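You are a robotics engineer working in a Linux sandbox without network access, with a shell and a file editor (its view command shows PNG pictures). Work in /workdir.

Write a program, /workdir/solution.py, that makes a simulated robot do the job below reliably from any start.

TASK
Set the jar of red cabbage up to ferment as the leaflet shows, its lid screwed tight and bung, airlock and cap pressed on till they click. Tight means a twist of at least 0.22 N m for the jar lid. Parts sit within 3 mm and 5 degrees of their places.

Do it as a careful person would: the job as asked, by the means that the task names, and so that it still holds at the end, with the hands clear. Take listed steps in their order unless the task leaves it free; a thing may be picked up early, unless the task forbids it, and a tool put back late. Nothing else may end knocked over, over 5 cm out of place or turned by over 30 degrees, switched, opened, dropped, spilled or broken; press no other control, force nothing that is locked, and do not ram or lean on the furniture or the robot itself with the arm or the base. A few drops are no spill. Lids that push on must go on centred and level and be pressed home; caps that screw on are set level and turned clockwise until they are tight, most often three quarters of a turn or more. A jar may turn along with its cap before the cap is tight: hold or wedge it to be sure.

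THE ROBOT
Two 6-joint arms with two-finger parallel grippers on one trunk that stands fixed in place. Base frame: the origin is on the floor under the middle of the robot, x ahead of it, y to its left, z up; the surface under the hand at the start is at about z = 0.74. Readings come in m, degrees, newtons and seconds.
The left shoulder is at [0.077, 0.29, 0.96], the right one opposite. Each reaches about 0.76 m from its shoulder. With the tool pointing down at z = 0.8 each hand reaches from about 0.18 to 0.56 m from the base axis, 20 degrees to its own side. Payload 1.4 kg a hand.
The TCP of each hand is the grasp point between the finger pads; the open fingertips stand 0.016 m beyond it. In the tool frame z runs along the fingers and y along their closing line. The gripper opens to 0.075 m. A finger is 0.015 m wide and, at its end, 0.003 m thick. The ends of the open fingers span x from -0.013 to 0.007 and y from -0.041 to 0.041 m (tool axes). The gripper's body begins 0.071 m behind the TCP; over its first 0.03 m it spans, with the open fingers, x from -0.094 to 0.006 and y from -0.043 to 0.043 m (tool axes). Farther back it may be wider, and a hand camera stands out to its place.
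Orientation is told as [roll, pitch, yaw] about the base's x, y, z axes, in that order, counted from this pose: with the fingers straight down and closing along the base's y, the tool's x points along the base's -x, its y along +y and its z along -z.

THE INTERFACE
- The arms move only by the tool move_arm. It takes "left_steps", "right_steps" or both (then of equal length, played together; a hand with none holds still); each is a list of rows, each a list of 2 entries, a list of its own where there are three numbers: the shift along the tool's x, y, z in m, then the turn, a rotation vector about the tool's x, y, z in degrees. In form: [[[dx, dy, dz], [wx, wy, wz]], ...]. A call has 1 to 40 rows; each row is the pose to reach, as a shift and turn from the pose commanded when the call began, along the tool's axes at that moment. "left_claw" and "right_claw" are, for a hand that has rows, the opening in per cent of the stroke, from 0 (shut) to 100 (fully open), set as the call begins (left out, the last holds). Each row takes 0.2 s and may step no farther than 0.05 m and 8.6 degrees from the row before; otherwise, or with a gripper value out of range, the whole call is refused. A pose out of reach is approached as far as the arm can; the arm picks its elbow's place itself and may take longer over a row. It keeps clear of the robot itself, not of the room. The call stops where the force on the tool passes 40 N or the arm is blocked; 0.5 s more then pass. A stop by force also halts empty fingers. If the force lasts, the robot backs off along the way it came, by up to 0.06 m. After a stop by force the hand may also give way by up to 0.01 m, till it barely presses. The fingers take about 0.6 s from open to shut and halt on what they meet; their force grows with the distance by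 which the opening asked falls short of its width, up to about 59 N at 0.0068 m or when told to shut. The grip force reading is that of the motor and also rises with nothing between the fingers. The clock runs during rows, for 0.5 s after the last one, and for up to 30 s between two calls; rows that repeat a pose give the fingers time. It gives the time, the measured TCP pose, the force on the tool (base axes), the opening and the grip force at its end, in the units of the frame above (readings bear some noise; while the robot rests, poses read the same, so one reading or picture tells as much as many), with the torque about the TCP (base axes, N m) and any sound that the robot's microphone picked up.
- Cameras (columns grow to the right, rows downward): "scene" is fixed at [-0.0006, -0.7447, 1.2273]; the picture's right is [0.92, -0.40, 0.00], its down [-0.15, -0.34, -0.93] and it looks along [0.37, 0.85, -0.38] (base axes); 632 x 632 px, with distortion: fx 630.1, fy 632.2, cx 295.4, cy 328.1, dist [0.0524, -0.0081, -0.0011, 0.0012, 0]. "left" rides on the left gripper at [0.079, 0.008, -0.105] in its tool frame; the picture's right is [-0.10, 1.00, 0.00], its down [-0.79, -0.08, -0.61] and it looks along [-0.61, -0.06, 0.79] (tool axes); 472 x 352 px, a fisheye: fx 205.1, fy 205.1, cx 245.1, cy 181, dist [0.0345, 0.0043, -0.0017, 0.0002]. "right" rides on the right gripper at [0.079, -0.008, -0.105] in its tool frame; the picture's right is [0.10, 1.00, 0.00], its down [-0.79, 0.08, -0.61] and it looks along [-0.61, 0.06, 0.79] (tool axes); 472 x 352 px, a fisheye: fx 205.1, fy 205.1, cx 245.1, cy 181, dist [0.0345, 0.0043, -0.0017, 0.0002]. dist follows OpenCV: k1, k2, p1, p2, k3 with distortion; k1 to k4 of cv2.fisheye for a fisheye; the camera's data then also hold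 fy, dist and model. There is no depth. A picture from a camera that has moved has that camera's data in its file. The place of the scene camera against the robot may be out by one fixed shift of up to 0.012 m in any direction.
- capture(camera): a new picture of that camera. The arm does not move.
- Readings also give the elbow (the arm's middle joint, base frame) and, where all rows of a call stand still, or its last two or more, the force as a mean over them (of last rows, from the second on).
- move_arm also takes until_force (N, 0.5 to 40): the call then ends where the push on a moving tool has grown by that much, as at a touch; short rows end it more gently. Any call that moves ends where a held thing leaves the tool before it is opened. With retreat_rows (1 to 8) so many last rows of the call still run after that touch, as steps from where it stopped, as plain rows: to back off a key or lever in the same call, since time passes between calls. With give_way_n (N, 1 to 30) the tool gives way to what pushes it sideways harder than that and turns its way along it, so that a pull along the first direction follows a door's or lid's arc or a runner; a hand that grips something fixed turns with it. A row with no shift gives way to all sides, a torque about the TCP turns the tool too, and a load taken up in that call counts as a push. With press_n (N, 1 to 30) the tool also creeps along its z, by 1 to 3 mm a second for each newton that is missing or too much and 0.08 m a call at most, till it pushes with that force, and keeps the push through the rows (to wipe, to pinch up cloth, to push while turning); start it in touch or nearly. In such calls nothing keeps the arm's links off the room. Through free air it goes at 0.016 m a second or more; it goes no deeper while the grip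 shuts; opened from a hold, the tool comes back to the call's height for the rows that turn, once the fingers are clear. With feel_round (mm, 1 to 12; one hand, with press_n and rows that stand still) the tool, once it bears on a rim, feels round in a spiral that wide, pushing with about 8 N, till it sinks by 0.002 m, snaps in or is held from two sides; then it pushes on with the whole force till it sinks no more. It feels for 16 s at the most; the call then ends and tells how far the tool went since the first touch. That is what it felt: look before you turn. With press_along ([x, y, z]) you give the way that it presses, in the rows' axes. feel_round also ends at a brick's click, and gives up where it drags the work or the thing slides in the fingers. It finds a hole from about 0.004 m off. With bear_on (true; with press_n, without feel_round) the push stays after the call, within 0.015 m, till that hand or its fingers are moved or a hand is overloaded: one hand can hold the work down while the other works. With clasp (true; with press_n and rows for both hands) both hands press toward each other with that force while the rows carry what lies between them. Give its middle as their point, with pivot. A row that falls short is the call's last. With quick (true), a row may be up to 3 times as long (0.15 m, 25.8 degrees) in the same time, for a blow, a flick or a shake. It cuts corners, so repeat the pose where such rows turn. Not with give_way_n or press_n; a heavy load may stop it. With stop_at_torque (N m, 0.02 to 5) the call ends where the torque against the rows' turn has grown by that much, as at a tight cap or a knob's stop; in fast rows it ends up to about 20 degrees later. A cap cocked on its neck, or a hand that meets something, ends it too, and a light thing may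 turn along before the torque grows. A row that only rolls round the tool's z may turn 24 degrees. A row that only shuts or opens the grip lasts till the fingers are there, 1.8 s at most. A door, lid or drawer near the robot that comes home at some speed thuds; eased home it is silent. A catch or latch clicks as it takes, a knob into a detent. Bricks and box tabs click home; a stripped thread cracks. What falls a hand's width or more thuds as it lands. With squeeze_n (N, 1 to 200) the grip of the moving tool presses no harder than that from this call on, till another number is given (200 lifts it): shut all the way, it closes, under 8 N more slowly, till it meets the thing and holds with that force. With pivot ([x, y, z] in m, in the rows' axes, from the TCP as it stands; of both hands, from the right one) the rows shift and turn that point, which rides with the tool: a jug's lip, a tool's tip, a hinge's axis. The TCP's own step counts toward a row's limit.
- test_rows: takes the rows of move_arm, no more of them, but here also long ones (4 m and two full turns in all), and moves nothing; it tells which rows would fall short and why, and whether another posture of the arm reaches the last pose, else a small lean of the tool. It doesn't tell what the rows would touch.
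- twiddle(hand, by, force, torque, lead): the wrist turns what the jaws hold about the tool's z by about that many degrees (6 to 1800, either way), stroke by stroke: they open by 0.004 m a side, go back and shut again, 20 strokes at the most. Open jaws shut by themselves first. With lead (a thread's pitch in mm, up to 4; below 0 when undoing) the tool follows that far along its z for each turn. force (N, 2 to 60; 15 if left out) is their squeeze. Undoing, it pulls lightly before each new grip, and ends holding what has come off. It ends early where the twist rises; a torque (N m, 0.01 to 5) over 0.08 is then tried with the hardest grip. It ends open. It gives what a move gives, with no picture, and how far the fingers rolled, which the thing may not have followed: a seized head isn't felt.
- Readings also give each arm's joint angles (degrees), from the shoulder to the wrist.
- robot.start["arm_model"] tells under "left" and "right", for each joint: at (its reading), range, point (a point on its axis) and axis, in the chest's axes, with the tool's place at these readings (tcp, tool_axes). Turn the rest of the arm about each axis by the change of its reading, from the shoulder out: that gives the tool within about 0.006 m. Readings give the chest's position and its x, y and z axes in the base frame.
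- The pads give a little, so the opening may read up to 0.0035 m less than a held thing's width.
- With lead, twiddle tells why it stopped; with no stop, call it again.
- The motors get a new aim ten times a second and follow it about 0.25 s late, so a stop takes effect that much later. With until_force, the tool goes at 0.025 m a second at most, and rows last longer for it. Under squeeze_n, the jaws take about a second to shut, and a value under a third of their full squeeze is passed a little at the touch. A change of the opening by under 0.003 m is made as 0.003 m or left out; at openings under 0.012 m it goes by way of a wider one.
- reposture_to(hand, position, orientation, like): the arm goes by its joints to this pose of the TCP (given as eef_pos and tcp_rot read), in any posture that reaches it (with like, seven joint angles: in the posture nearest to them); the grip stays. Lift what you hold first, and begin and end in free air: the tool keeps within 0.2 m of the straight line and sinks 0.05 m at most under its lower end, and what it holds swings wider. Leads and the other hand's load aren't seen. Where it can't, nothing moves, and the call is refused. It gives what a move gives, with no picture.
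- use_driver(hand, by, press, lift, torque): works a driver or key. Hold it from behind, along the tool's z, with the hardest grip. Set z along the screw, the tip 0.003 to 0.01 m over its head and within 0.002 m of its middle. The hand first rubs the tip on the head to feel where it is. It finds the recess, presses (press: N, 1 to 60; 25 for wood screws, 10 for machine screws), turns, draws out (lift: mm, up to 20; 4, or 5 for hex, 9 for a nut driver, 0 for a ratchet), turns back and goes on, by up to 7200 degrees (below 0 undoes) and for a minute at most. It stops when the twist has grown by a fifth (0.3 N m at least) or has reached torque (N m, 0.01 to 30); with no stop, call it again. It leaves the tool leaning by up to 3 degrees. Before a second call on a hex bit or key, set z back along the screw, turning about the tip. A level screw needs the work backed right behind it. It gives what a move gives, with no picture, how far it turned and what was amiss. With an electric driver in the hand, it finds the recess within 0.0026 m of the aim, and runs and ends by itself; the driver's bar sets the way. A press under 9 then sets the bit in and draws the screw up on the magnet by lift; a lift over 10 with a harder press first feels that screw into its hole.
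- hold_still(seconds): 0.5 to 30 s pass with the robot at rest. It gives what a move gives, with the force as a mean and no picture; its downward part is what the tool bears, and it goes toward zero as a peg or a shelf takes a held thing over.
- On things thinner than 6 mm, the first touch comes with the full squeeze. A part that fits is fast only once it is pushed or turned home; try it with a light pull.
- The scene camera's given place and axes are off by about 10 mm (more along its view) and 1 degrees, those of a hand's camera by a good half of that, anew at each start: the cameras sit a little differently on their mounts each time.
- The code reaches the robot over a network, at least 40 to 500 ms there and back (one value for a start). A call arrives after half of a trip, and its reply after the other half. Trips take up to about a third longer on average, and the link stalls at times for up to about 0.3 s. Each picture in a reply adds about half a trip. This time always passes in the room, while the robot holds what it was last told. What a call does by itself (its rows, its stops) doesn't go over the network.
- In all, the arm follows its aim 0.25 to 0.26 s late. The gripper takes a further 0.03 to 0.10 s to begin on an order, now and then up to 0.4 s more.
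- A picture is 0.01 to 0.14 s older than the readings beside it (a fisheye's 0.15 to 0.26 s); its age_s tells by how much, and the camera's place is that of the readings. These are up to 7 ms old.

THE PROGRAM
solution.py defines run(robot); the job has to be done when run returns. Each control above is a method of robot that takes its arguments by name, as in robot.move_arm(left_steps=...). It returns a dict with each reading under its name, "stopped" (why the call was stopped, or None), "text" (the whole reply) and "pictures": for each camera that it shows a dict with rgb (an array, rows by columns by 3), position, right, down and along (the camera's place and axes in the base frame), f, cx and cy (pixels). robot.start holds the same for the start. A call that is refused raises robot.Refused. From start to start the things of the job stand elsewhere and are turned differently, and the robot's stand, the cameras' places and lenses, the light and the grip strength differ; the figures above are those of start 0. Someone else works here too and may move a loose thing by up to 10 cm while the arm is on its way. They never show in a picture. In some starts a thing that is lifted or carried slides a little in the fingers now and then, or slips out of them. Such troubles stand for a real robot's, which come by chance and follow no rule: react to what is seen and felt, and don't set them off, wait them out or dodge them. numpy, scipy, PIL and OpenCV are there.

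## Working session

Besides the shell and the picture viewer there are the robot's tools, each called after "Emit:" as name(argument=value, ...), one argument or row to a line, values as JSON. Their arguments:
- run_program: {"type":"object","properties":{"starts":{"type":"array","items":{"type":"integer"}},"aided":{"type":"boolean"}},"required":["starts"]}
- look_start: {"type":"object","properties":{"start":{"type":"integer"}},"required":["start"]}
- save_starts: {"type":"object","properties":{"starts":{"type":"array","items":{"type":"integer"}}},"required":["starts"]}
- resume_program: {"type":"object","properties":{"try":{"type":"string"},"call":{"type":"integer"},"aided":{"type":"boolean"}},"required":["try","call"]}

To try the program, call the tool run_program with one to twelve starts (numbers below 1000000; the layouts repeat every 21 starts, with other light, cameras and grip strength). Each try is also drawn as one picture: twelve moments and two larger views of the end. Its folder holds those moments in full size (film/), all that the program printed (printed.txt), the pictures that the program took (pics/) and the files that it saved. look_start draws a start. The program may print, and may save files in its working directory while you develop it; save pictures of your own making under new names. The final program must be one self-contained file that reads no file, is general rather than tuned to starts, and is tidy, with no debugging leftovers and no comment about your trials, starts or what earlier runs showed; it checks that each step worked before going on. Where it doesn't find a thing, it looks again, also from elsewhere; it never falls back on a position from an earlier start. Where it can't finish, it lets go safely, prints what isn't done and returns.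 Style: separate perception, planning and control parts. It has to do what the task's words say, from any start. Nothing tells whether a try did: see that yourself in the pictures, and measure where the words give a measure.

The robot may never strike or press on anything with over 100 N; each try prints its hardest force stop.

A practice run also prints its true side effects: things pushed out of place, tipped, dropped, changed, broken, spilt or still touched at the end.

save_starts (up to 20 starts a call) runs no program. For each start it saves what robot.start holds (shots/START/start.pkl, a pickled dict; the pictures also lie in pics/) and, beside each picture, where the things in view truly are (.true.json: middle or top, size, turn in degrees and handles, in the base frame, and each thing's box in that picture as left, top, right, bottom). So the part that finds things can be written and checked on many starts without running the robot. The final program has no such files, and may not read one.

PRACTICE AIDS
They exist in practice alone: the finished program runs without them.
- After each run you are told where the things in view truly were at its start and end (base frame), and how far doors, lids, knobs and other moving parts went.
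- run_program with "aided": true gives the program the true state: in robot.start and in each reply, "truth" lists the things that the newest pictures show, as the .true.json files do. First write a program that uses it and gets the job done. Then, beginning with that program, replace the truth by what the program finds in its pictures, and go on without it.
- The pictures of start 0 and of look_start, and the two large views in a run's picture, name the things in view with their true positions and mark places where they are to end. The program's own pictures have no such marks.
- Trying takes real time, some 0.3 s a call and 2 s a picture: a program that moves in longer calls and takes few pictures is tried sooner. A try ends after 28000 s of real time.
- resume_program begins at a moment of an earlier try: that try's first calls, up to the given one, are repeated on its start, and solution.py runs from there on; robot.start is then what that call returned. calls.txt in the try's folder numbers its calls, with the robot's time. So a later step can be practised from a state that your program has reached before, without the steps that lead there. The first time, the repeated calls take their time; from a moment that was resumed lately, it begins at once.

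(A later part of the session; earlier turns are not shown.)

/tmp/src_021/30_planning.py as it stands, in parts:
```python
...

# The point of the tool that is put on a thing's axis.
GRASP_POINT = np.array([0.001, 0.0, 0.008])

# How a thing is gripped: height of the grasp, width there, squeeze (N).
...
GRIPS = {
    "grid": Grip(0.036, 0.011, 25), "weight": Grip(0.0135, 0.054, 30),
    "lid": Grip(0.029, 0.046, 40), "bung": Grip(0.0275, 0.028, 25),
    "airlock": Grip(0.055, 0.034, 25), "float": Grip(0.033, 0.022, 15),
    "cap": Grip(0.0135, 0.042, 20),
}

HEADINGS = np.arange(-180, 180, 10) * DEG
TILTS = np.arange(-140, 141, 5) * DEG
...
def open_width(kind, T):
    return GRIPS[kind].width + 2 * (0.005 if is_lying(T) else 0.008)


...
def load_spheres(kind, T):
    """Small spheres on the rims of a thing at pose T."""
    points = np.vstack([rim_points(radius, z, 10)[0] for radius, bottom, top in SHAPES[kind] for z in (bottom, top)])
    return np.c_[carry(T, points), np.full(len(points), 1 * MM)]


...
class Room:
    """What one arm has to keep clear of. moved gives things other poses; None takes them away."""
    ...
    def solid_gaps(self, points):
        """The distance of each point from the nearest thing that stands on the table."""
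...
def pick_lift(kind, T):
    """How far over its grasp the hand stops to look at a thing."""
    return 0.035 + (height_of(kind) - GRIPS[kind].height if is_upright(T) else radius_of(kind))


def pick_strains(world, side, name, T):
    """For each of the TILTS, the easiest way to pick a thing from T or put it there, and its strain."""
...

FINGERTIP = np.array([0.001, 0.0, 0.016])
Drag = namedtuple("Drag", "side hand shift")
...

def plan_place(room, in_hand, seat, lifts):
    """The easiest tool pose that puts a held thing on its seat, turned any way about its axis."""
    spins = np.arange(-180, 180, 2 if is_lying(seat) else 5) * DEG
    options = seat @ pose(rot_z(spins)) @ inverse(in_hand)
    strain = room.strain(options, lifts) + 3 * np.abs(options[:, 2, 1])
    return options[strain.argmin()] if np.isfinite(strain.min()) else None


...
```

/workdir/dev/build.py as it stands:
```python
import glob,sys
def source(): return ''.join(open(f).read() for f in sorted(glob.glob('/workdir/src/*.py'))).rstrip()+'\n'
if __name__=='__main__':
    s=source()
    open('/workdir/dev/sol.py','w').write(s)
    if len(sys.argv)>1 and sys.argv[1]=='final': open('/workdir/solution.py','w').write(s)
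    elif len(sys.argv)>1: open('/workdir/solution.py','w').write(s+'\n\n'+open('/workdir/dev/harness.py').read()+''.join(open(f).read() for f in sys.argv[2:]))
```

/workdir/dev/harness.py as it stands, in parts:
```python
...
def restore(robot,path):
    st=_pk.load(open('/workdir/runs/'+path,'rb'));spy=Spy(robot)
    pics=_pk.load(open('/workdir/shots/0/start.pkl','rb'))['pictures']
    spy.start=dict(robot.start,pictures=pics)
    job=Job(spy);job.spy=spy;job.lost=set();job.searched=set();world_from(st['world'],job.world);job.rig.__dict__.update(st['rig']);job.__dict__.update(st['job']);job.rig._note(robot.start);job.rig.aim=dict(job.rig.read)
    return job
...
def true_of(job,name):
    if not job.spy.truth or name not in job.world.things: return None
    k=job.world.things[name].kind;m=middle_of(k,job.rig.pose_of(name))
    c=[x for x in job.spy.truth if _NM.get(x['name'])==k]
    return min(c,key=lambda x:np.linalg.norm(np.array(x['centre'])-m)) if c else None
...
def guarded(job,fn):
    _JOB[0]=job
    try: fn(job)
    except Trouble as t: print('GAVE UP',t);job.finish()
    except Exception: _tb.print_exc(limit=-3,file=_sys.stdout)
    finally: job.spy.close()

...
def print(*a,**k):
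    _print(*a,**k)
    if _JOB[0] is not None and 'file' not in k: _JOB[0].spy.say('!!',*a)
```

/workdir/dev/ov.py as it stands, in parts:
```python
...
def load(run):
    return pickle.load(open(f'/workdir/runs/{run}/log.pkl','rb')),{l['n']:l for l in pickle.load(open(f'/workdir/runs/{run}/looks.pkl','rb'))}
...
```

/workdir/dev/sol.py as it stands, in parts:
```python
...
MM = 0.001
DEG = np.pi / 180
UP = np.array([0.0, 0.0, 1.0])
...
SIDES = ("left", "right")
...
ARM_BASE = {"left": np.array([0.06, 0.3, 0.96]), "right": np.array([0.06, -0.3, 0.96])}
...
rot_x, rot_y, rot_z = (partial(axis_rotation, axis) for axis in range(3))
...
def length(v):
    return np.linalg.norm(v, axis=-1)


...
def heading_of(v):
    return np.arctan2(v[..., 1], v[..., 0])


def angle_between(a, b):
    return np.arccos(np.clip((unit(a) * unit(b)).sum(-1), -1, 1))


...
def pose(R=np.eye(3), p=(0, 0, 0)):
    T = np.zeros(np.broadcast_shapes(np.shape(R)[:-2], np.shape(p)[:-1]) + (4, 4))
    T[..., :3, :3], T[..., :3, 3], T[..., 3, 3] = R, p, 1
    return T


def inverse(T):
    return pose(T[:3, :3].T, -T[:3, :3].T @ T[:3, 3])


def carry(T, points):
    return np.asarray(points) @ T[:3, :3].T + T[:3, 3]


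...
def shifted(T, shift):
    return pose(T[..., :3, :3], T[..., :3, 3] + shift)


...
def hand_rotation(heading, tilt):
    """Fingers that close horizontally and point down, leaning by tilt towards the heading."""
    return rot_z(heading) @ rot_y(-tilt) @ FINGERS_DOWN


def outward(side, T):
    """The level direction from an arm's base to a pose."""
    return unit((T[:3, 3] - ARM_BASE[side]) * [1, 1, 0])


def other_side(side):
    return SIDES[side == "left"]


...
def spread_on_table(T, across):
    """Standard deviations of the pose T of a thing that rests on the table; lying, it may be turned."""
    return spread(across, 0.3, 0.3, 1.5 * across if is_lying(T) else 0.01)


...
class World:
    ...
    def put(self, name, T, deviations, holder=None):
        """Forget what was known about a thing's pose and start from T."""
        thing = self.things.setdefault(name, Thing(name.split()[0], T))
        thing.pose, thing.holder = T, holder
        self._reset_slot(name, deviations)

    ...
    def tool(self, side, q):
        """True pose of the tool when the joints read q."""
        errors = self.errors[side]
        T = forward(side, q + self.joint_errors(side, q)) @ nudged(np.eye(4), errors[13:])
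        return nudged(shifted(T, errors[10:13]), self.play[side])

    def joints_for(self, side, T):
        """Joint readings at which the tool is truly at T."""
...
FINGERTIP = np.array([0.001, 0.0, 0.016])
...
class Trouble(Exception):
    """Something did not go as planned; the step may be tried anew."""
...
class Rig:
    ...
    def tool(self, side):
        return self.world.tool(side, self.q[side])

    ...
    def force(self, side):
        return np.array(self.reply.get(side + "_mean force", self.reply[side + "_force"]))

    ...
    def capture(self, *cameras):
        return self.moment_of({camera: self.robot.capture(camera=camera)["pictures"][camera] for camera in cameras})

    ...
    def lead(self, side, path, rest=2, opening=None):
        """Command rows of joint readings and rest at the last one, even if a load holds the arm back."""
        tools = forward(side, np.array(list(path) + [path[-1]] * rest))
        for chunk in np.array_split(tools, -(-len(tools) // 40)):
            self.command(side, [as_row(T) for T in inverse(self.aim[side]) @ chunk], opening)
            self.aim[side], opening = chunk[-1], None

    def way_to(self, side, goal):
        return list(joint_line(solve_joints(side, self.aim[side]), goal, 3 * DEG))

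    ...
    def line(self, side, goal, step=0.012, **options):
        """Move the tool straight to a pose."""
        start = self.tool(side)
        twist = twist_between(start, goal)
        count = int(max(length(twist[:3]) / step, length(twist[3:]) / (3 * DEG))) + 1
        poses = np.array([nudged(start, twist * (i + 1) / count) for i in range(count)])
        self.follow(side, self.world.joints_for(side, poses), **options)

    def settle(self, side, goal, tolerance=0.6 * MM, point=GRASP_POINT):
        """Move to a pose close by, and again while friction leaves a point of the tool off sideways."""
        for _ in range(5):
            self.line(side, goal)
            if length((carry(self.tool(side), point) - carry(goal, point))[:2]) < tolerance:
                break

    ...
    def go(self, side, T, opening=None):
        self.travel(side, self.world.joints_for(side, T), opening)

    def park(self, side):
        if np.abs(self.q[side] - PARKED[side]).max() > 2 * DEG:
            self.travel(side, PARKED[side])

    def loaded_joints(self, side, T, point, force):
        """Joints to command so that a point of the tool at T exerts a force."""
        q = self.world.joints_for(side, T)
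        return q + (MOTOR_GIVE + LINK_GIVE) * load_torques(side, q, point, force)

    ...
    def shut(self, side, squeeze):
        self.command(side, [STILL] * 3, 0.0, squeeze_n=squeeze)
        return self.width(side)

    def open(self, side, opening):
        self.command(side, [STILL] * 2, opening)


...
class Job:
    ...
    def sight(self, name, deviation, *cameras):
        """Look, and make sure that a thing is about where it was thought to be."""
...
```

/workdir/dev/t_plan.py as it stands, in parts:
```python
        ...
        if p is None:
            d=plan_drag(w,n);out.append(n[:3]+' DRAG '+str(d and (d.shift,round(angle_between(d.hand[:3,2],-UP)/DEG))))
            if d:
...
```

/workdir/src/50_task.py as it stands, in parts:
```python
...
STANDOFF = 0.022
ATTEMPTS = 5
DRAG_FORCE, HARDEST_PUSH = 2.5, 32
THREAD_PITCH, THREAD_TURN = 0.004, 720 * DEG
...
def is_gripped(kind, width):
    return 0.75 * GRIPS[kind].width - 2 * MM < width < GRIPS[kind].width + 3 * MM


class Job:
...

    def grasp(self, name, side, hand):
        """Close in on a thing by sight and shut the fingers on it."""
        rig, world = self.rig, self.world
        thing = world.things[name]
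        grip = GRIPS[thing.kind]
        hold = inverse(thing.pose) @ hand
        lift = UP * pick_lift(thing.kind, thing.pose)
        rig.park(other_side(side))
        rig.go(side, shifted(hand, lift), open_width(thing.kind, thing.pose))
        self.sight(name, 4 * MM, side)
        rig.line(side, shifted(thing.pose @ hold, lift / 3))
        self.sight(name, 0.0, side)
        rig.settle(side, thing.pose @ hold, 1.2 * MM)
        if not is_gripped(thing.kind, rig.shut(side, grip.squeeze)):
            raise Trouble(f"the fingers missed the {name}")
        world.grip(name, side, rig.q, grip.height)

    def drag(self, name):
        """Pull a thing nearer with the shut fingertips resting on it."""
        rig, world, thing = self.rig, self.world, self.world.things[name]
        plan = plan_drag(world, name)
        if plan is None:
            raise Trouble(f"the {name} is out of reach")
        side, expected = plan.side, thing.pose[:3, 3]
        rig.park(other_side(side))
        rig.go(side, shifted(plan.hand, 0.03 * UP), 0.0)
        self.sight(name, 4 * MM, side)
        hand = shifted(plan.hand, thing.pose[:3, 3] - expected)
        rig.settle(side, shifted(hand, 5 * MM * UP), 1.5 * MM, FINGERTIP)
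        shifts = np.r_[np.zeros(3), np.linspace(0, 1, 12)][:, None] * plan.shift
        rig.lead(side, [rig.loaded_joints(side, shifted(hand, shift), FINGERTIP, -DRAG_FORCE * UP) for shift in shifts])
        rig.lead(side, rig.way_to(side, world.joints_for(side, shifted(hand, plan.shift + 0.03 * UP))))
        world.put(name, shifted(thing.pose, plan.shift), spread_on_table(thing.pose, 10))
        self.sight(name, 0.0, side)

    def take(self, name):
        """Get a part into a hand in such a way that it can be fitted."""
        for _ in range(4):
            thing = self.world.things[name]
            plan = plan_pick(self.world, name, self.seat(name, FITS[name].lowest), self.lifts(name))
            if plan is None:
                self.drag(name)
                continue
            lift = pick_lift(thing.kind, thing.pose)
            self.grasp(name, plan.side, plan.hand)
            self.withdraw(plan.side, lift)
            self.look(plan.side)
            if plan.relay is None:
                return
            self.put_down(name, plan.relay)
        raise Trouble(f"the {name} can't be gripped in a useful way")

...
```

View /workdir/runs/023_start17/pics/000_scene.png

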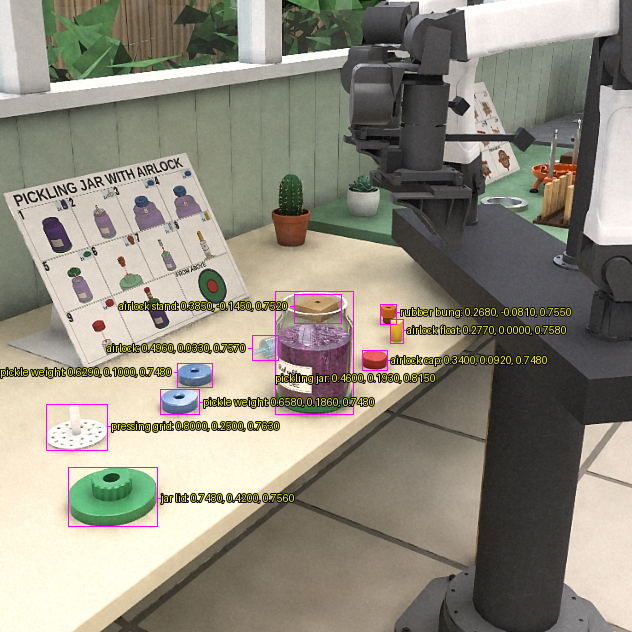

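```bash
cd /workdir && cat > dev/x1.py <<'E'
def steps(job):
    rig,world=job.rig,job.world;name='weight 2';side='left';thing=world.things[name]
    def rep(tag):
        t=true_of(job,name);tip=carry(rig.tool(side),FINGERTIP)
        print(tag,'tip-est',(tip-thing.pose[:3,3])*1000,'true',t and t['centre'],'F',rig.force(side))
    def handfor(p,roll,tilt,turn):
        R=hand_rotation(heading_of(p-ARM_BASE[side])+turn*DEG,tilt*DEG)@rot_z(roll*DEG);return pose(R,p-R@FINGERTIP)
    rig.park('right')
    for force,at,roll,tilt,turn,dist in((3,-0.012,40,58,-10,0.009),(7,-0.012,40,58,-10,0.009),(3,0.003,55,62,-12,0.045)):
        u=outward(side,thing.pose)
        rig.go(side,handfor(thing.pose[:3,3]+at*u+UP*0.045,roll,tilt,turn),0.0)
        job.sight(name,6*MM,side)
        hand=handfor(thing.pose[:3,3]+at*u+UP*0.016,roll,tilt,turn)
        rig.settle(side,shifted(hand,5*MM*UP),1.5*MM,FINGERTIP);rep('over')
        for s in np.linspace(0,dist,4):
            rig.lead(side,rig.way_to(side,rig.loaded_joints(side,shifted(hand,-s*u),FINGERTIP,-force*UP))*1,rest=4);rep('s%.0f'%(s*1000))
        rig.capture(side)
        rig.lead(side,rig.way_to(side,world.joints_for(side,shifted(hand,-dist*u+0.03*UP))))
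        t=true_of(job,name);world.put(name,shifted(thing.pose,0),spread_on_table(thing.pose,10))
def run(robot): guarded(restore(robot,'022_start13/state_weight1.pkl'),steps)
E
python3 dev/build.py dev dev/x1.py
```

```text
(no output)
```

Emit:
resume_program(
  try="022_start13",
  call=92,
  aided=true,
)

```text
start 13: the program ran to its end; ended at 195 s after 30 calls; force stops 0; side effects: none; picture: runs/024_start13/film.png
truly, at the start (base frame, m): pickling jar middle [0.38, 0.05, 0.815], turned 150.0 degrees; pressing grid middle [0.521, 0.168, 0.763], turned -156.0 degrees; pickle weight middle [0.785, 0.253, 0.748], turned 175.0 degrees; pickle weight middle [0.568, -0.007, 0.748], turned -146.0 degrees; airlock float middle [0.221, -0.223, 0.758], turned 164.0 degrees; jar lid middle [0.69, 0.066, 0.756], turned 172.0 degrees; rubber bung middle [0.341, -0.384, 0.755], turned -138.0 degrees; airlock middle [0.509, -0.184, 0.757], turned 152.0 degrees; airlock cap middle [0.472, -0.065, 0.748], turned 143.0 degrees; airlock stand middle [0.385, -0.216, 0.752], turned -135.0 degrees; leaflet middle [0.71, -0.254, 0.873], turned -145.0 degrees
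truly, at the end (base frame, m): pickling jar middle [0.38, 0.05, 0.815], turned 150.0 degrees; pickle weight middle [0.743, 0.257, 0.748], turned 177.0 degrees; airlock float middle [0.221, -0.223, 0.758], turned 164.0 degrees; jar lid middle [0.69, 0.066, 0.756], turned 172.0 degrees; rubber bung middle [0.341, -0.384, 0.755], turned -138.0 degrees; airlock middle [0.509, -0.184, 0.757], turned 152.0 degrees; airlock cap middle [0.472, -0.065, 0.748], turned 143.0 degrees; cactus middle [0.354, -0.68, 0.82], turned 179.0 degrees; airlock stand middle [0.385, -0.216, 0.752], turned -135.0 degrees
over tip-est [-10.6   1.2  21.8] true [0.786, 0.253, 0.748] F [ 1.9 -0.5  0.3]
s0 tip-est [-11.4   0.5  18.4] true [0.786, 0.253, 0.748] F [-3.   0.2  6. ]
s3 tip-est [-11.8   0.4  19.2] true [0.786, 0.253, 0.748] F [ 3.6 -0.3  3.9]
s6 tip-est [-15.3   1.1  19.4] true [0.786, 0.253, 0.748] F [ 3.5 -0.4  3.6]
s9 tip-est [-17.1   0.9  19.5] true [0.786, 0.253, 0.748] F [ 3.4 -0.6  3.7]
over tip-est [-11.2   1.7  21. ] true [0.785, 0.253, 0.748] F [-3.8  0.6  1.9]
s0 tip-est [-12.5   2.1  15.8] true [0.785, 0.253, 0.748] F [-2.4  0.3 11.3]
s3 tip-est [-14.2   2.   16.2] true [0.785, 0.253, 0.748] F [ 4.1 -0.3  6.9]
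s6 tip-est [-17.   3.  16.] true [0.785, 0.253, 0.748] F [ 4.2 -0.5  6.3]
s9 tip-est [-19.8   2.2  16. ] true [0.785, 0.253, 0.748] F [4.3 0.  6.4]
over tip-est [ 2.4  0.7 19.3] true [0.785, 0.253, 0.748] F [-3.4  0.3  1. ]
s0 tip-est [ 1.5 -1.3 14.3] true [0.785, 0.253, 0.748] F [-3.5  0.8  5.5]
s15 tip-est [-10.7   0.3  16. ] true [0.774, 0.255, 0.748] F [2.5 0.  2.8]
s30 tip-est [-26.    1.5  16.6] true [0.759, 0.256, 0.748] F [ 2.4 -0.1  3.1]
s45 tip-est [-40.9   2.1  17.1] true [0.745, 0.257, 0.748] F [ 2.9 -0.2  3.1]
```

```bash
cd /workdir && awk '/===== grid/{f=1} /===== weight 1 true/{f=0} f' runs/022_start13/trace.txt | cut -c1-190 | sed -n '14,75p'; python3 dev/replay.py 022_start3 022_start5 022_start12 022_start13 021_start1 021_start3 021_start5
```

```text
   seen l.cab:12/78 l.jar:32/47 l.grid:176/180 l.w1:94/94 l.w2:52/52 l.lid:55/55 l.cap:75/75 l.airlock:71/73
   held grid true[142. 119.  64.] tilt0 est[142.  119.5  64.5] tilt0.9 err[-0.   0.5  0.5] inhand [-1.4  0.2  7. ] sd [1.  0.3 2.3]
-- bring grid
#32 t65 move l n14 d[ 117.5 -119.  -213.4]  -> p[323.6  86.8 995.9] F[ 0.7 -0.6  0.1] M[0.0, -0.04, -0.02] w10.9 g22  
#33 capture left
   slid [1.6 0.  1.2] 0.0
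   seen l.cab:0/69 l.jar:28/85 l.grid:167/192 l.w1:33/33 l.w2:45/45 l.lid:98/98 l.bung:28/33 l.float:36/36 l.airlock:28/28
   held grid true[-55.  42. 230.] tilt2 est[-52.9  44.4 232.1] tilt0.8 err[2.1 2.4 2.1] inhand [0.  0.3 8.2] sd [1.  0.3 2.4]
-- has_moved jar
#34 t70 move l n6 d[-55.1   3.8  56.6]  -> p[374.5  39.4 960.2] F[-1.1  1.  -0.7] M[-0.01, 0.01, 0.02] w10.9 g21  
#35 t75 move r n20 d[307.3 305.2  -0.2] {'right_claw': 100.0} -> p[267.  -71.8 979.1] F[0.4 0.6 0.4] M[-0.03, 0.01, -0.01] w75.1 g0  
#36 capture left
#37 capture right
   seen l.cab:30/123 l.jar:11/85 l.grid:159/185 l.w1:24/30 l.w2:49/49 l.lid:112/112 l.bung:34/36 l.float:40/40 l.airlock:62/63 r.cab:55/142 r.jar:49/86 r.grid:161/189 r.w1:58/58 r.w2:28/37 r
   held grid true[ -3.  -4. 194.] tilt1 est[ -2.   -3.5 195.2] tilt0.6 err[1.  0.5 1.2] inhand [-0.3  0.3  8.7] sd [0.4 0.2 0.8]
-- enter grid
#38 t77 move l n4 d[ 5.6  1.9 17.1]  -> p[375.7  43.5 939.8] F[ 1.4 -1.6  0.1] M[0.02, 0.02, 0.02] w10.9 g21  
#39 t78 move l n3 d[-1.   0.2 -0.6]  -> p[377.1  41.9 941.6] F[-1.4  1.2 -0.9] M[0.0, -0.05, -0.02] w10.9 g22  
#40 t79 move l n3 d[ 0.3  0.3 -0.1]  -> p[377.1  43.  941. ] F[ 1.2 -1.3 -0. ] M[0.03, 0.01, 0.0] w10.9 g22  
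#41 capture left
#42 capture right
   seen l.cab:21/123 l.jar:10/83 l.grid:124/188 l.w1:31/37 l.w2:51/51 l.lid:112/112 l.bung:34/36 l.float:41/41 l.airlock:60/60 r.cab:49/143 r.jar:49/87 r.grid:112/184 r.w1:58/58 r.w2:28/37 r
   held grid true[ -1.  -1. 174.] tilt1 est[  0.3  -0.5 175.4] tilt0.1 err[1.3 0.5 1.4] inhand [-0.3  0.4  8.9] sd [0.3 0.2 0.6]
#43 t82 move l n7 d[ 4.9  0.  14. ]  -> p[377.2  43.7 928.2] F[ 0.  -0.1  0.5] M[0.0, 0.01, 0.03] w10.9 g21  
#44 capture left
#45 capture right
   seen l.cab:12/118 l.jar:23/83 l.grid:151/184 l.w1:41/43 l.w2:51/51 l.lid:113/113 l.bung:35/37 l.float:41/41 l.airlock:60/60 r.cab:44/138 r.jar:48/87 r.grid:109/185 r.w1:58/58 r.w2:27/37 r
   held grid true[ -1.   0. 162.] tilt1 est[  0.8   0.3 163.5] tilt0.2 err[1.8 0.3 1.5] inhand [-0.4  0.3  8.6] sd [0.3 0.2 0.6]
#46 t86 move l n9 d[12.2 -1.3 36.8]  -> p[377.8  43.9 889.6] F[-0.3 -0.1  1.1] M[0.03, 0.07, 0.06] w10.9 g22  
#47 t87 move l n3 d[ 0.2 -0.4  0.5]  -> p[377.8  43.8 889.2] F[-1.1  1.   2.8] M[-0.01, 0.07, 0.03] w10.9 g21  
#48 t88 move l n3 d[ 0.2 -0.4  0.3]  -> p[377.2  42.9 889.3] F[-0.2  0.2  3.4] M[-0.02, 0.07, -0.05] w10.9 g22  
#49 t89 move l n2 d[0. 0. 0.] {'left_claw': 22.67} -> p[377.1  43.3 888. ] F[-0.6  0.7  0.7] M[0.01, 0.05, -0.02] w17.0 g0  
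#50 t91 move l n7 d[-15.1   1.3 -47.2]  -> p[377.5  43.  935.1] F[ 0.7  0.1 -0.3] M[-0.02, -0.03, 0.02] w17.0 g0  
#51 capture left
#52 capture right
   seen l.cab:75/178 l.jar:22/83 l.grid:244/260 l.w1:44/61 l.w2:51/51 l.lid:112/112 l.bung:35/37 l.float:41/41 l.cap:37/40 l.airlock:50/50 r.cab:19/138 r.jar:48/87 r.grid:180/216 r.w1:58/58 
   check grid true[  0.   1. 123.] tilt0 est[  0.5   0.1 124. ] tilt0.7 err[ 0.5 -0.9  1. ] [('grid', np.int64(260), np.int64(244)), ('grid', np.int64(216), np.int64(180))]
===== grid true[  0.   1. 123.] tilt0 est[  0.    0.  122.9] tilt0.0 err[ 0.  -1.  -0.1]
== checkpoint grid 52
===== weight 1
-- grasp weight 1 right
#53 t97 move l n22 d[ 344.8  260.3 -238.3]  -> p[ 225.4  497.1 1063.7] F[0.2 0.3 0.6] M[-0.01, 0.02, 0.0] w17.0 g0  
#54 t102 move r n19 d[ -30.7 -183.5  305.2] {'right_claw': 93.33} -> p[567.8  -2.8 799.9] F[-2.  -1.5  0.1] M[0.03, 0.0, 0.0] w70.0 g0  
#55 capture right
   seen r.jar:15/27 r.w1:157/171 r.w2:34/37 r.lid:172/186
#56 t104 move r n5 d[16.3 -1.5 18.6]  -> p[565.7  -5.1 776.6] F[-0.1 -0.   0.6] M[-0.01, 0.03, -0.01] w70.0 g0  
#57 capture right
   seen r.jar:21/26 r.w1:111/174 r.w2:30/35 r.lid:126/188 r.cap:47/51
#58 t106 move r n4 d[ 7.1 -0.8  9.9]  -> p[565.5  -6.5 764.6] F[0.4 0.1 0.7] M[0.0, 0.0, -0.02] w70.0 g0  
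#59 t108 move r n3 d[0. 0. 0.] {'squeeze_n': 30, 'right_claw': 0.0} -> p[565.4  -7.  762.7] F[ 0.4 -0.   0.4] M[0.0, 0.01, 0.0] w53.0 g28  
#60 t109 move r n6 d[-20.7  -0.  -29.6]  -> p[565.7  -7.7 796.5] F[ 0.5 -0.  -1.7] M[0.03, -0.01, 0.01] w53.0 g28  
#61 capture right
   seen r.cab:0/21 r.jar:20/31 r.w1:62/138 r.lid:51/88 r.cap:21/32
   held weight 1 true[189. -59.  41.] tilt1 est[190.5 -60.1  42. ] tilt0.5 err[ 1.5 -1.1  1. ] inhand [-1.4  0.   7.9] sd [1.2 0.2 1.9]
-- bring weight 1
#62 t113 move r n14 d[  67.7  118.9 -255.7]  -> p[331.7  -0.5 967.4] F[ 0.2  0.6 -1.2] M[0.01, -0.01, -0.01] w53.0 g28  
#63 capture right
   seen r.cab:66/180 r.jar:46/94 r.grid:222/254 r.w1:77/141 r.w2:20/42 r.lid:99/99 r.cap:63/63 r.airlock:29/29
   held weight 1 true[-46. -50. 214.] tilt1 est[-44.  -49.8 216.2] tilt0.2 err[2.  0.2 2.2] inhand [-1.5  0.   7.8] sd [1.  0.2 1.7]
#64 t116 move r n6 d[-33.6  -0.5  71.8]  -> p[374.5  51.4 925.5] F[-0.8 -1.3 -1.5] M[-0.01, 0.03, -0.01] w53.0 g28  
#65 t120 move l n20 d[ 208.7 -241.    47.5] {'left_claw': 100.0} -> p[288.1 199.7 961.9] F[ 0.3 -0.3  0.2] M[0.02, 0.02, 0.0] w74.5 g0  
#66 capture left
grid     n 7 fwd +1.15±0.69 side +0.65±0.38 z +0.07±0.83 tilt 0.7 max 1.1 | rms 1.54 max 2.40
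weight   n10 fwd +0.61±0.57 side -0.00±0.38 z +0.65±0.44 tilt 0.5 max 0.9 | rms 0.92 max 1.55
lid      n 3 fwd +1.01±0.38 side +0.25±0.32 z +0.80±0.25 tilt 0.3 max 0.5 | rms 1.15 max 1.63
bung     n 3 fwd +0.60±0.27 side -0.03±0.18 z +0.72±0.16 tilt 0.5 max 0.7 | rms 0.68 max 0.99
airlock  n 3 fwd +0.54±0.72 side +0.44±0.60 z +1.76±0.38 tilt 1.0 max 1.4 | rms 1.17 max 1.61
float    n 3 fwd +0.31±0.41 side -0.29±0.49 z +0.91±0.16 tilt 0.5 max 0.6 | rms 0.77 max 0.92
cap      n 3 fwd +0.37±0.51 side +0.21±0.34 z +0.57±0.60 tilt 0.3 max 0.6 | rms 0.74 max 1.18
all rms 1.089
```

```bash
cd /workdir && awk '/^#66 /{f=1} /===== weight 2/{f=0} f' runs/022_start13/trace.txt | grep -v "seen\|capture" | cut -c1-170; python3 - <<'E'
import pickle,numpy as np
for run,a,b in(('022_start13',66,92),('022_start12',40,135),('022_start3',40,135)):
    log=pickle.load(open(f'/workdir/runs/{run}/log.pkl','rb'));last=None;print(run)
    for n,(nm,kw,r) in enumerate(log):
        if a<=n<=b and 'truth' in r:
            j=[x for x in r['truth'] if x['name']=='pickling jar']
            if not j: continue
            j=np.array(j[0]['centre'])*[1,1,0]+[0,0,.74]
            t=[(x['name'][-4:],*np.round((np.array(x['centre'])-j)*1000).astype(int).tolist(),x['tilt']) for x in r['truth'] if x['name'] in('pressing grid','pickle weight')]
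            t=[x for x in t if abs(x[1])<9 and abs(x[2])<9 and x[3]<180]
            if t and t!=last: print(' ',n,t,[k for k in kw if 'claw' in k]);last=t
E
```

```text
   held weight 1 true[ -2.   1. 171.] tilt1 est[ -0.9   1.6 172.9] tilt0.8 err[1.1 0.6 1.9] inhand [-1.1 -0.   7.4] sd [0.4 0.2 0.6]
-- enter weight 1
#68 t122 move r n4 d[ 8.8 -0.9 13.8]  -> p[377.1  50.1 911.9] F[0.5 0.3 0. ] M[0.0, 0.01, 0.01] w53.0 g28  
#69 t124 move r n3 d[0.2 0.5 0.7]  -> p[377.2  50.9 911.6] F[-0.6 -0.1 -0.7] M[0.0, 0.0, 0.0] w53.0 g28  
   held weight 1 true[ -1.   2. 157.] tilt0 est[  0.5   2.6 158.8] tilt0.3 err[1.5 0.6 1.8] inhand [-1.  -0.   7.6] sd [0.4 0.1 0.5]
#72 t126 move r n3 d[ 0.4 -1.5 -0. ]  -> p[377.2  49.5 910.4] F[ 0.5  1.4 -0.7] M[-0.01, 0.0, -0.01] w53.0 g27  
#73 t127 move r n3 d[-0.4 -0.1 -0. ]  -> p[376.4  50.7 910.7] F[-0.2 -0.8 -1. ] M[0.01, -0.02, -0.01] w53.0 g28  
#74 t128 move r n3 d[-0.2 -0.8  0. ]  -> p[376.9  50.  910.6] F[ 0.6  0.6 -0.4] M[0.02, 0.02, -0.06] w53.0 g28  
#75 t130 move r n3 d[-0.3 -0.4  0. ]  -> p[377.9  50.1 911. ] F[-0.5 -0.4 -0.4] M[0.01, -0.03, -0.03] w53.0 g28  
   held weight 1 true[  1.   1. 157.] tilt1 est[  1.9   1.3 158.1] tilt0.1 err[0.9 0.3 1.1] inhand [-1.  -0.1  7.7] sd [0.3 0.1 0.5]
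#78 t132 move r n3 d[-0.1  1.1 -0.1]  -> p[377.6  51.3 910.6] F[-0.8 -1.2 -0.8] M[0.01, 0.02, -0.01] w53.0 g28  
#79 t133 move r n3 d[ 0.2 -0.  -0.4]  -> p[377.7  50.1 910.6] F[ 1.1  1.  -0.5] M[0.01, 0.04, 0.0] w53.0 g28  
#80 t134 move r n3 d[-0.1  0.4 -0.2]  -> p[376.8  50.5 911.3] F[ 0.9  0.9 -1. ] M[0.02, -0.02, 0.02] w53.0 g27  
   held weight 1 true[  1.   1. 157.] tilt1 est[  1.3   0.8 158.5] tilt0.1 err[ 0.3 -0.2  1.5] inhand [-0.9 -0.1  7.7] sd [0.3 0.1 0.4]
#83 t137 move r n8 d[ 9.2  0.7 12.4]  -> p[375.9  51.6 897.9] F[ 0.  -0.2 -0.1] M[0.0, 0.03, 0.01] w53.0 g28  
   held weight 1 true[  0.   1. 144.] tilt1 est[  0.9   2.1 145.6] tilt0.1 err[0.9 1.1 1.6] inhand [-1.2 -0.1  7.9] sd [0.3 0.1 0.4]
#86 t139 move r n4 d[ 5.4 -0.5  6.5]  -> p[375.8  50.  888.1] F[ 0.1 -0.1 -0.1] M[0.0, 0.04, -0.02] w53.0 g28  
#87 t141 move r n3 d[-0.3  0.1  0.1]  -> p[376.3  50.  887.2] F[ 0.5  0.9 -0.6] M[0.0, -0.02, -0.04] w53.0 g28  
#88 t142 move r n3 d[-0.5  0.3 -0.4]  -> p[376.1  50.4 887.3] F[-0.4 -1.  -1.3] M[-0.02, -0.04, 0.01] w53.0 g28  
#89 t143 move r n2 d[0. 0. 0.] {'right_claw': 80.0} -> p[377.4  50.6 887.6] F[-0.2 -0.4 -0.3] M[0.0, 0.01, 0.01] w60.2 g0  
#90 t145 move r n6 d[-25.   -0.6 -31.2]  -> p[380.5  52.1 927.5] F[-0.1 -0.  -0.8] M[0.03, 0.0, 0.0] w60.2 g0  
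   check weight 1 true[ -1.   3. 112.] tilt0 est[ -0.1   1.  112.4] tilt0.3 err[ 0.9 -2.   0.4] [('weight', np.int64(55), np.int64(49)), ('weight', np.int64(146), np.int6
===== weight 1 true[ -1.   3. 112.] tilt0 est[ -0.    0.8 111.8] tilt0.0 err[ 1.  -2.2 -0.2]
== checkpoint weight1 92
022_start13
  66 [('grid', 0, 1, 123, 0), ('ight', -2, 1, 171, 1)] []
  68 [('grid', 0, 1, 123, 0), ('ight', -1, 1, 158, 0)] []
  69 [('grid', 0, 1, 123, 0), ('ight', -1, 2, 157, 0)] []
  72 [('grid', 0, 1, 123, 0), ('ight', -1, 1, 156, 0)] []
  73 [('grid', 0, 1, 123, 0), ('ight', 0, 0, 156, 0)] []
  75 [('grid', 0, 1, 123, 0), ('ight', 1, 1, 157, 1)] []
  78 [('grid', 0, 1, 123, 0), ('ight', 1, 1, 156, 1)] []
  80 [('grid', 0, 1, 123, 0), ('ight', 1, 1, 157, 1)] []
  83 [('grid', 0, 1, 123, 0), ('ight', 0, 1, 144, 1)] []
  86 [('grid', 0, 1, 123, 0), ('ight', -1, 0, 134, 1)] []
  87 [('grid', 0, 1, 123, 0), ('ight', -1, 1, 133, 1)] []
  89 [('grid', -1, 3, 123, 0), ('ight', -1, 3, 112, 0)] ['right_claw']
022_start12
  40 [('grid', -2, 1, 176, 1)] []
  41 [('grid', -2, 1, 176, 2)] []
  42 [('grid', -1, 0, 179, 2)] []
  43 [('grid', -1, 0, 178, 1)] []
  45 [('grid', -2, 1, 176, 1)] []
  46 [('grid', -2, 0, 177, 1)] []
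  49 [('grid', -2, 0, 163, 1)] []
  52 [('grid', -2, 0, 126, 1)] []
  54 [('grid', -1, 0, 123, 0)] ['left_claw']
  69 [('grid', -1, 0, 123, 0), ('ight', -4, 1, 177, 0)] []
  73 [('grid', -1, 0, 123, 0), ('ight', -2, 0, 158, 0)] []
  76 [('grid', -1, 0, 123, 0), ('ight', -1, 0, 141, 0)] []
  79 [('grid', -1, 0, 123, 0), ('ight', -1, 0, 126, 0)] []
  80 [('grid', -1, 0, 123, 0), ('ight', -1, 0, 125, 0)] []
  82 [('grid', -1, 0, 123, 0), ('ight', -2, 1, 122, 0)] []
  83 [('grid', -1, 0, 123, 0), ('ight', -1, 0, 125, 1)] []
  84 [('grid', -2, 0, 123, 0), ('ight', -3, 1, 112, 0)] ['left_claw']
  99 [('grid', -2, 0, 123, 0), ('ight', -3, 1, 112, 0), ('ight', -2, 1, 176, 1)] []
  103 [('grid', -2, 0, 123, 0), ('ight', -3, 1, 112, 0), ('ight', -1, 0, 159, 1)] []
  105 [('grid', -2, 0, 123, 0), ('ight', -3, 1, 112, 0), ('ight', -2, 0, 159, 1)] []
  106 [('grid', -2, 0, 123, 0), ('ight', -3, 1, 112, 0), ('ight', -1, 0, 143, 0)] []
  107 [('grid', -2, 0, 123, 0), ('ight', -3, 1, 112, 0), ('ight', -1, 0, 142, 0)] []
  109 [('grid', -2, 0, 123, 0), ('ight', -3, 0, 112, 0), ('ight', -1, 0, 130, 0)] []
  111 [('grid', -2, 0, 123, 0), ('ight', -3, 0, 112, 0), ('ight', -1, 0, 128, 0)] ['left_claw']
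022_start3
  40 [('grid', -1, 0, 173, 0)] []
  41 [('grid', 1, -1, 178, 1)] []
  42 [('grid', 1, -1, 177, 1)] []
  45 [('grid', 0, 0, 175, 0)] []
  48 [('grid', 0, 0, 158, 0)] []
  51 [('grid', 0, 0, 126, 1)] []
  53 [('grid', 0, 0, 123, 0)] ['left_claw']
  68 [('grid', 0, 0, 123, 0), ('ight', 1, 0, 176, 1)] []
  72 [('grid', 0, 0, 123, 0), ('ight', -1, 0, 153, 1)] []
  73 [('grid', 0, 0, 123, 0), ('ight', 1, -1, 158, 1)] []
  74 [('grid', 0, 0, 123, 0), ('ight', 0, -1, 156, 1)] []
  77 [('grid', 1, 0, 123, 0), ('ight', 1, -1, 143, 1)] []
  80 [('grid', 1, -1, 123, 0), ('ight', 2, -1, 131, 1)] []
  81 [('grid', 2, -1, 123, 0), ('ight', 2, 0, 130, 1)] []
  82 [('grid', 2, -1, 123, 0), ('ight', 1, 0, 127, 1)] []
  83 [('grid', 1, 0, 123, 0), ('ight', 1, -1, 112, 0)] ['left_claw']
  98 [('grid', 1, 0, 123, 0), ('ight', 0, 0, 175, 1), ('ight', 1, -1, 112, 0)] []
  102 [('grid', 1, 0, 123, 0), ('ight', 1, 0, 156, 1), ('ight', 1, -1, 112, 0)] []
  103 [('grid', 1, 0, 123, 0), ('ight', 1, 2, 154, 1), ('ight', 1, -1, 112, 0)] []
  104 [('grid', 1, 0, 123, 0), ('ight', 1, 2, 155, 1), ('ight', 1, -1, 112, 0)] []
  105 [('grid', 1, 0, 123, 0), ('ight', 3, 1, 159, 0), ('ight', 1, -1, 112, 0)] []
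  106 [('grid', 1, 0, 123, 0), ('ight', 2, 1, 158, 1), ('ight', 1, -1, 112, 0)] []
  109 [('grid', 1, 0, 123, 0), ('ight', 2, 0, 158, 1), ('ight', 1, -1, 112, 0)] []
  112 [('grid', 1, 0, 123, 0), ('ight', 1, 0, 141, 1), ('ight', 1, -1, 112, 0)] []
  115 [('grid', 1, 0, 123, 0), ('ight', 2, 0, 131, 1), ('ight', 1, -1, 112, 0)] []
  117 [('grid', 1, 0, 123, 0), ('ight', 2, -1, 128, 0), ('ight', 1, -1, 112, 0)] ['left_claw']
```

```bash
cd /workdir && cat > dev/rel.py <<'E'
"""rel.py name run... : truth of a part against the jar while it is near the axis"""
import pickle,numpy as np,sys
for run in sys.argv[2:]:
    log=pickle.load(open(f'/workdir/runs/{run}/log.pkl','rb'));last=None;out=[]
    for n,(nm,kw,r) in enumerate(log):
        j=[x for x in r.get('truth',[]) if x['name']=='pickling jar']
        if not j: continue
        j=np.array(j[0]['centre'])*[1,1,0]+[0,0,.74]
        t=[(*np.round((np.array(x['centre'])-j)*1000).astype(int).tolist(),x['tilt']) for x in r['truth'] if any(x['name'].endswith(k) for k in sys.argv[1].split(','))]
        t=[x for x in t if abs(x[0])<9 and abs(x[1])<9]
        if t and t!=last: out.append('%d%s:%s'%(n,'*' if any('claw' in k for k in kw) else '',str(t).replace(' ','')[1:-1]));last=t
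    print(run,' '.join(out))
E
python3 dev/rel.py float $(ls runs | grep -E "^0(1[5-9]|2[0-2])" | while read r; do [ -f runs/$r/log.pkl ] && echo $r; done)
```

```text
015_start0 
016_start0 
017_start0 
018_start0 
019_start0 35:(0,-1,287,1) 36*:(1,-1,287,1) 39:(-1,1,265,0) 40:(0,1,267,1) 43:(0,1,266,1) 46:(-2,1,251,1) 49:(0,0,245,1) 50*:(-2,2,216,0)
020_start1 
020_start2 381:(-1,-2,287,3) 385:(-3,0,264,2) 386:(-1,1,269,3) 387:(-1,1,266,3) 388:(0,2,271,3) 391:(-1,2,264,3) 392:(-1,-1,270,3) 393:(-2,-1,269,3) 394:(-2,-1,268,3) 397:(-2,-1,264,3) 398:(0,-2,271,4) 399:(-2,0,264,3) 400:(-1,-1,268,3) 402:(-1,-1,269,3) 403:(-3,0,250,3) 405:(-3,1,251,3) 406:(0,1,241,3) 407*:(-2,2,216,0) 440:(-2,3,216,0) 448:(-3,3,216,0) 449:(-2,2,216,0) 451:(-2,3,216,0) 456:(-3,2,216,0) 457*:(-2,2,216,0)
020_start3 
020_start4 464:(3,-1,285,2) 467:(3,-1,286,2) 468:(-1,0,264,1) 469:(1,1,269,1) 470:(0,1,265,1) 473:(0,0,250,1) 476:(1,1,244,2) 477*:(-1,1,216,0)
021_start1 359:(-3,-2,286,1) 360*:(-3,-2,286,0) 363:(-2,-1,264,1) 364:(-2,-2,265,1) 365:(-1,0,270,1) 366:(-1,-1,268,1) 369:(-2,0,252,1) 372:(-1,1,240,2) 374:(-2,0,242,2) 375*:(-3,0,216,0)
021_start13 
021_start3 
021_start5 
022_start12 408:(-1,-1,286,1) 409*:(-1,-1,285,1) 412:(0,0,265,1) 413:(1,1,266,1) 414:(1,1,267,1) 419:(0,1,265,0) 422:(1,2,252,0) 425:(0,1,241,0) 427*:(0,1,216,0) 458:(1,1,216,0) 459:(0,1,216,0) 460:(1,1,216,0) 462:(0,1,216,0)
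022_start13 
022_start3 423:(-1,2,288,1) 427:(-1,2,264,2) 428:(0,1,265,1) 431:(0,-1,265,1) 432:(0,-1,267,1) 435:(0,-1,266,1) 438:(0,-1,251,0) 441:(2,-1,243,0) 443:(1,-1,243,0) 444:(1,-1,244,0) 445*:(1,-1,216,0) 502:(0,-1,217,0) 503*:(1,-1,216,0)
022_start5 
```

```bash
cd /workdir && cp -r src /tmp/src_022 && python3 - <<'E'
import re
p='src/30_planning.py';s=open(p).read()
a=s.index('FINGERTIP = np.array');b=s.index('def plan_place(')
s=s[:a]+'''def plan_tug(world, name):
    """How the fingertips can pull a thing over the table to where it is easier to grip.

    They hook into its hole or pinch it lightly, so they need not be square to it.
    """
    thing = world.things[name]
    height, width = HANDLES[thing.kind]
    handle, body = carry(thing.pose, UP * height), load_spheres(thing.kind, thing.pose)[:, :3]
    opening = width + 0.032 if width else 0.0
    turn, tilt, roll = (values.ravel() * DEG for values in np.mgrid[-45:46:15, 15:76:3, -110:111:10])
    best, plan = np.inf, None
    for side in sorted(SIDES, key=lambda side: length(handle - ARM_BASE[side])):
        away = outward(side, thing.pose)
        R = hand_rotation(heading_of(away) + turn, tilt) @ rot_z(roll)
        hands = pose(R, handle - R @ GRASP_POINT if width else handle + HOOK_GAP * (UP + 0.6 * away) - R @ FINGERTIP)
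        ease = Room(world, side, opening).strain(hands, (0, 0.015, 0.04))
        ease += 3 * (R[:, :, 1] @ thing.pose[:3, 2]) ** 2 if width else tilt ** 2
        hands, ease = hands[ease.argsort()[:150]], np.sort(ease)[:150]
        room = Room(world, side, opening, moved={name: None})
        for direction in rot_z(np.arange(-75, 76, 25) * DEG) @ -away:
            strain = ease
            for shift in np.outer(np.arange(0.015, 0.1, 0.015), direction):
                strain = np.maximum(strain, room.strain(shifted(hands, shift), (0, 0.04)))
                crowded = room.solid_gaps(body + shift).min() < min(room.solid_gaps(body).min() - 3 * MM, 0.008)
                if crowded or not np.isfinite(strain.min()):
                    break
                grip = pick_strains(world, side, name, shifted(thing.pose, shift))[1].min()
                cost = strain.min() + min(grip, 5) + 20 * length(handle + shift - ARM_BASE[side])
                if cost < best:
                    best, plan = cost, Tug(side, hands[strain.argmin()], opening, shift)
        if plan is not None:
            return plan
    return None


'''+s[b:]
s=s.replace('''HEADINGS = np.arange(-180''','''# Where a thing is tugged: the height on its axis and the width there; a hole has none.
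HANDLES = {"grid": (0.028, 0.011), "weight": (0.016, 0), "lid": (0.033, 0), "bung": (0.024, 0.028),
           "airlock": (0.009, 0.008), "float": (0.028, 0.022), "cap": (0.011, 0.042)}
HOOK_GAP = 0.005
Tug = namedtuple("Tug", "side hand opening shift")

HEADINGS = np.arange(-180''')
s=s.replace('''# The point of the tool that is put on a thing's axis.
GRASP_POINT = np.array([0.001, 0.0, 0.008])
''','''# The point of the tool that is put on a thing's axis, and the end of the shut fingers.
GRASP_POINT, FINGERTIP = np.array([0.001, 0.0, 0.008]), np.array([0.001, 0.0, 0.016])
''')
open(p,'w').write(s)
p='src/50_task.py';s=open(p).read()
a=s.index('    def grasp(self');b=s.index('    def take(self')
s=s[:a]+'''    def close_in(self, name, side, hand, opening):
        """Bring a hand down to its pose at a thing, by sight."""
        rig, thing = self.rig, self.world.things[name]
        hold = inverse(thing.pose) @ hand
        lift = UP * pick_lift(thing.kind, thing.pose)
        rig.park(other_side(side))
        rig.go(side, shifted(hand, lift), opening)
        self.sight(name, 4 * MM, side)
        rig.line(side, shifted(thing.pose @ hold, lift / 3))
        self.sight(name, 0.0, side)
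        rig.settle(side, thing.pose @ hold, 1.2 * MM)

    def grasp(self, name, side, hand):
        thing = self.world.things[name]
        grip = GRIPS[thing.kind]
        self.close_in(name, side, hand, open_width(thing.kind, thing.pose))
        if not is_gripped(thing.kind, self.rig.shut(side, grip.squeeze)):
            raise Trouble(f"the fingers missed the {name}")
        self.world.grip(name, side, self.rig.q, grip.height)

    def tug(self, name):
        """Pull a thing over the table to where it can be gripped."""
        rig, world, thing = self.rig, self.world, self.world.things[name]
        plan = plan_tug(world, name)
        if plan is None:
            raise Trouble(f"the {name} is out of reach")
        side, hand, opening, shift = plan
        self.close_in(name, side, hand, opening)
        hand, force = rig.tool(side), np.zeros(3)
        if opening:
            rig.shut(side, TUG_FORCE)
        else:
            hand, force = shifted(hand, -HOOK_GAP * UP), -TUG_FORCE * UP
        shifts = np.outer(np.r_[np.zeros(4), np.linspace(0, 1, 20)], shift)
        rig.lead(side, [rig.loaded_joints(side, T, FINGERTIP, force) for T in shifted(hand, shifts)])
        rig.open(side, opening)
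        world.put(name, shifted(thing.pose, shift), spread_on_table(thing.pose, 10))
        rig.lead(side, rig.way_to(side, world.joints_for(side, shifted(hand, shift + 0.04 * UP))))
        self.sight(name, 0.0, side)

'''+s[b:]
s=s.replace('self.drag(name)','self.tug(name)').replace('DRAG_FORCE, HARDEST_PUSH = 2.5, 32','TUG_FORCE, HARDEST_PUSH = 3, 32').replace('ATTEMPTS = 5','ATTEMPTS = 7')
open(p,'w').write(s)
s=open('dev/harness.py').read().replace("'drag'","'tug'");open('dev/harness.py','w').write(s)
s=open('dev/t_plan.py').read().replace("plan_drag","plan_tug").replace("round(angle_between(d.hand[:3,2],-UP)/DEG)","d.side,round(angle_between(d.hand[:3,2],-UP)/DEG),round(np.arcsin(d.hand[2,1])/DEG)");open('dev/t_plan.py','w').write(s)
E
python3 dev/build.py; OMP_NUM_THREADS=1 python3 dev/t_plan.py 5 13 17
```

```text
5 gri l35|wei l30|wei l30|lid l35|bun r50|air DRAG (array([-0.03,  0.01,  0.  ]), 'right', 39, 6)|NONE|flo l45|cap l40 1.7s
13 gri l15|wei DRAG (array([-0.09,  0.01,  0.  ]), 'left', 54, -54)|wei l45|wei r35|lid l50|bun r20|air l40|flo l25|cap r30 3.2s
17 gri DRAG (array([-0.08,  0.04,  0.  ]), 'left', 63, 43)|gri l50|wei l40|wei l40|lid l55|bun l10|air l40|flo l25|cap l20 2.2s
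```

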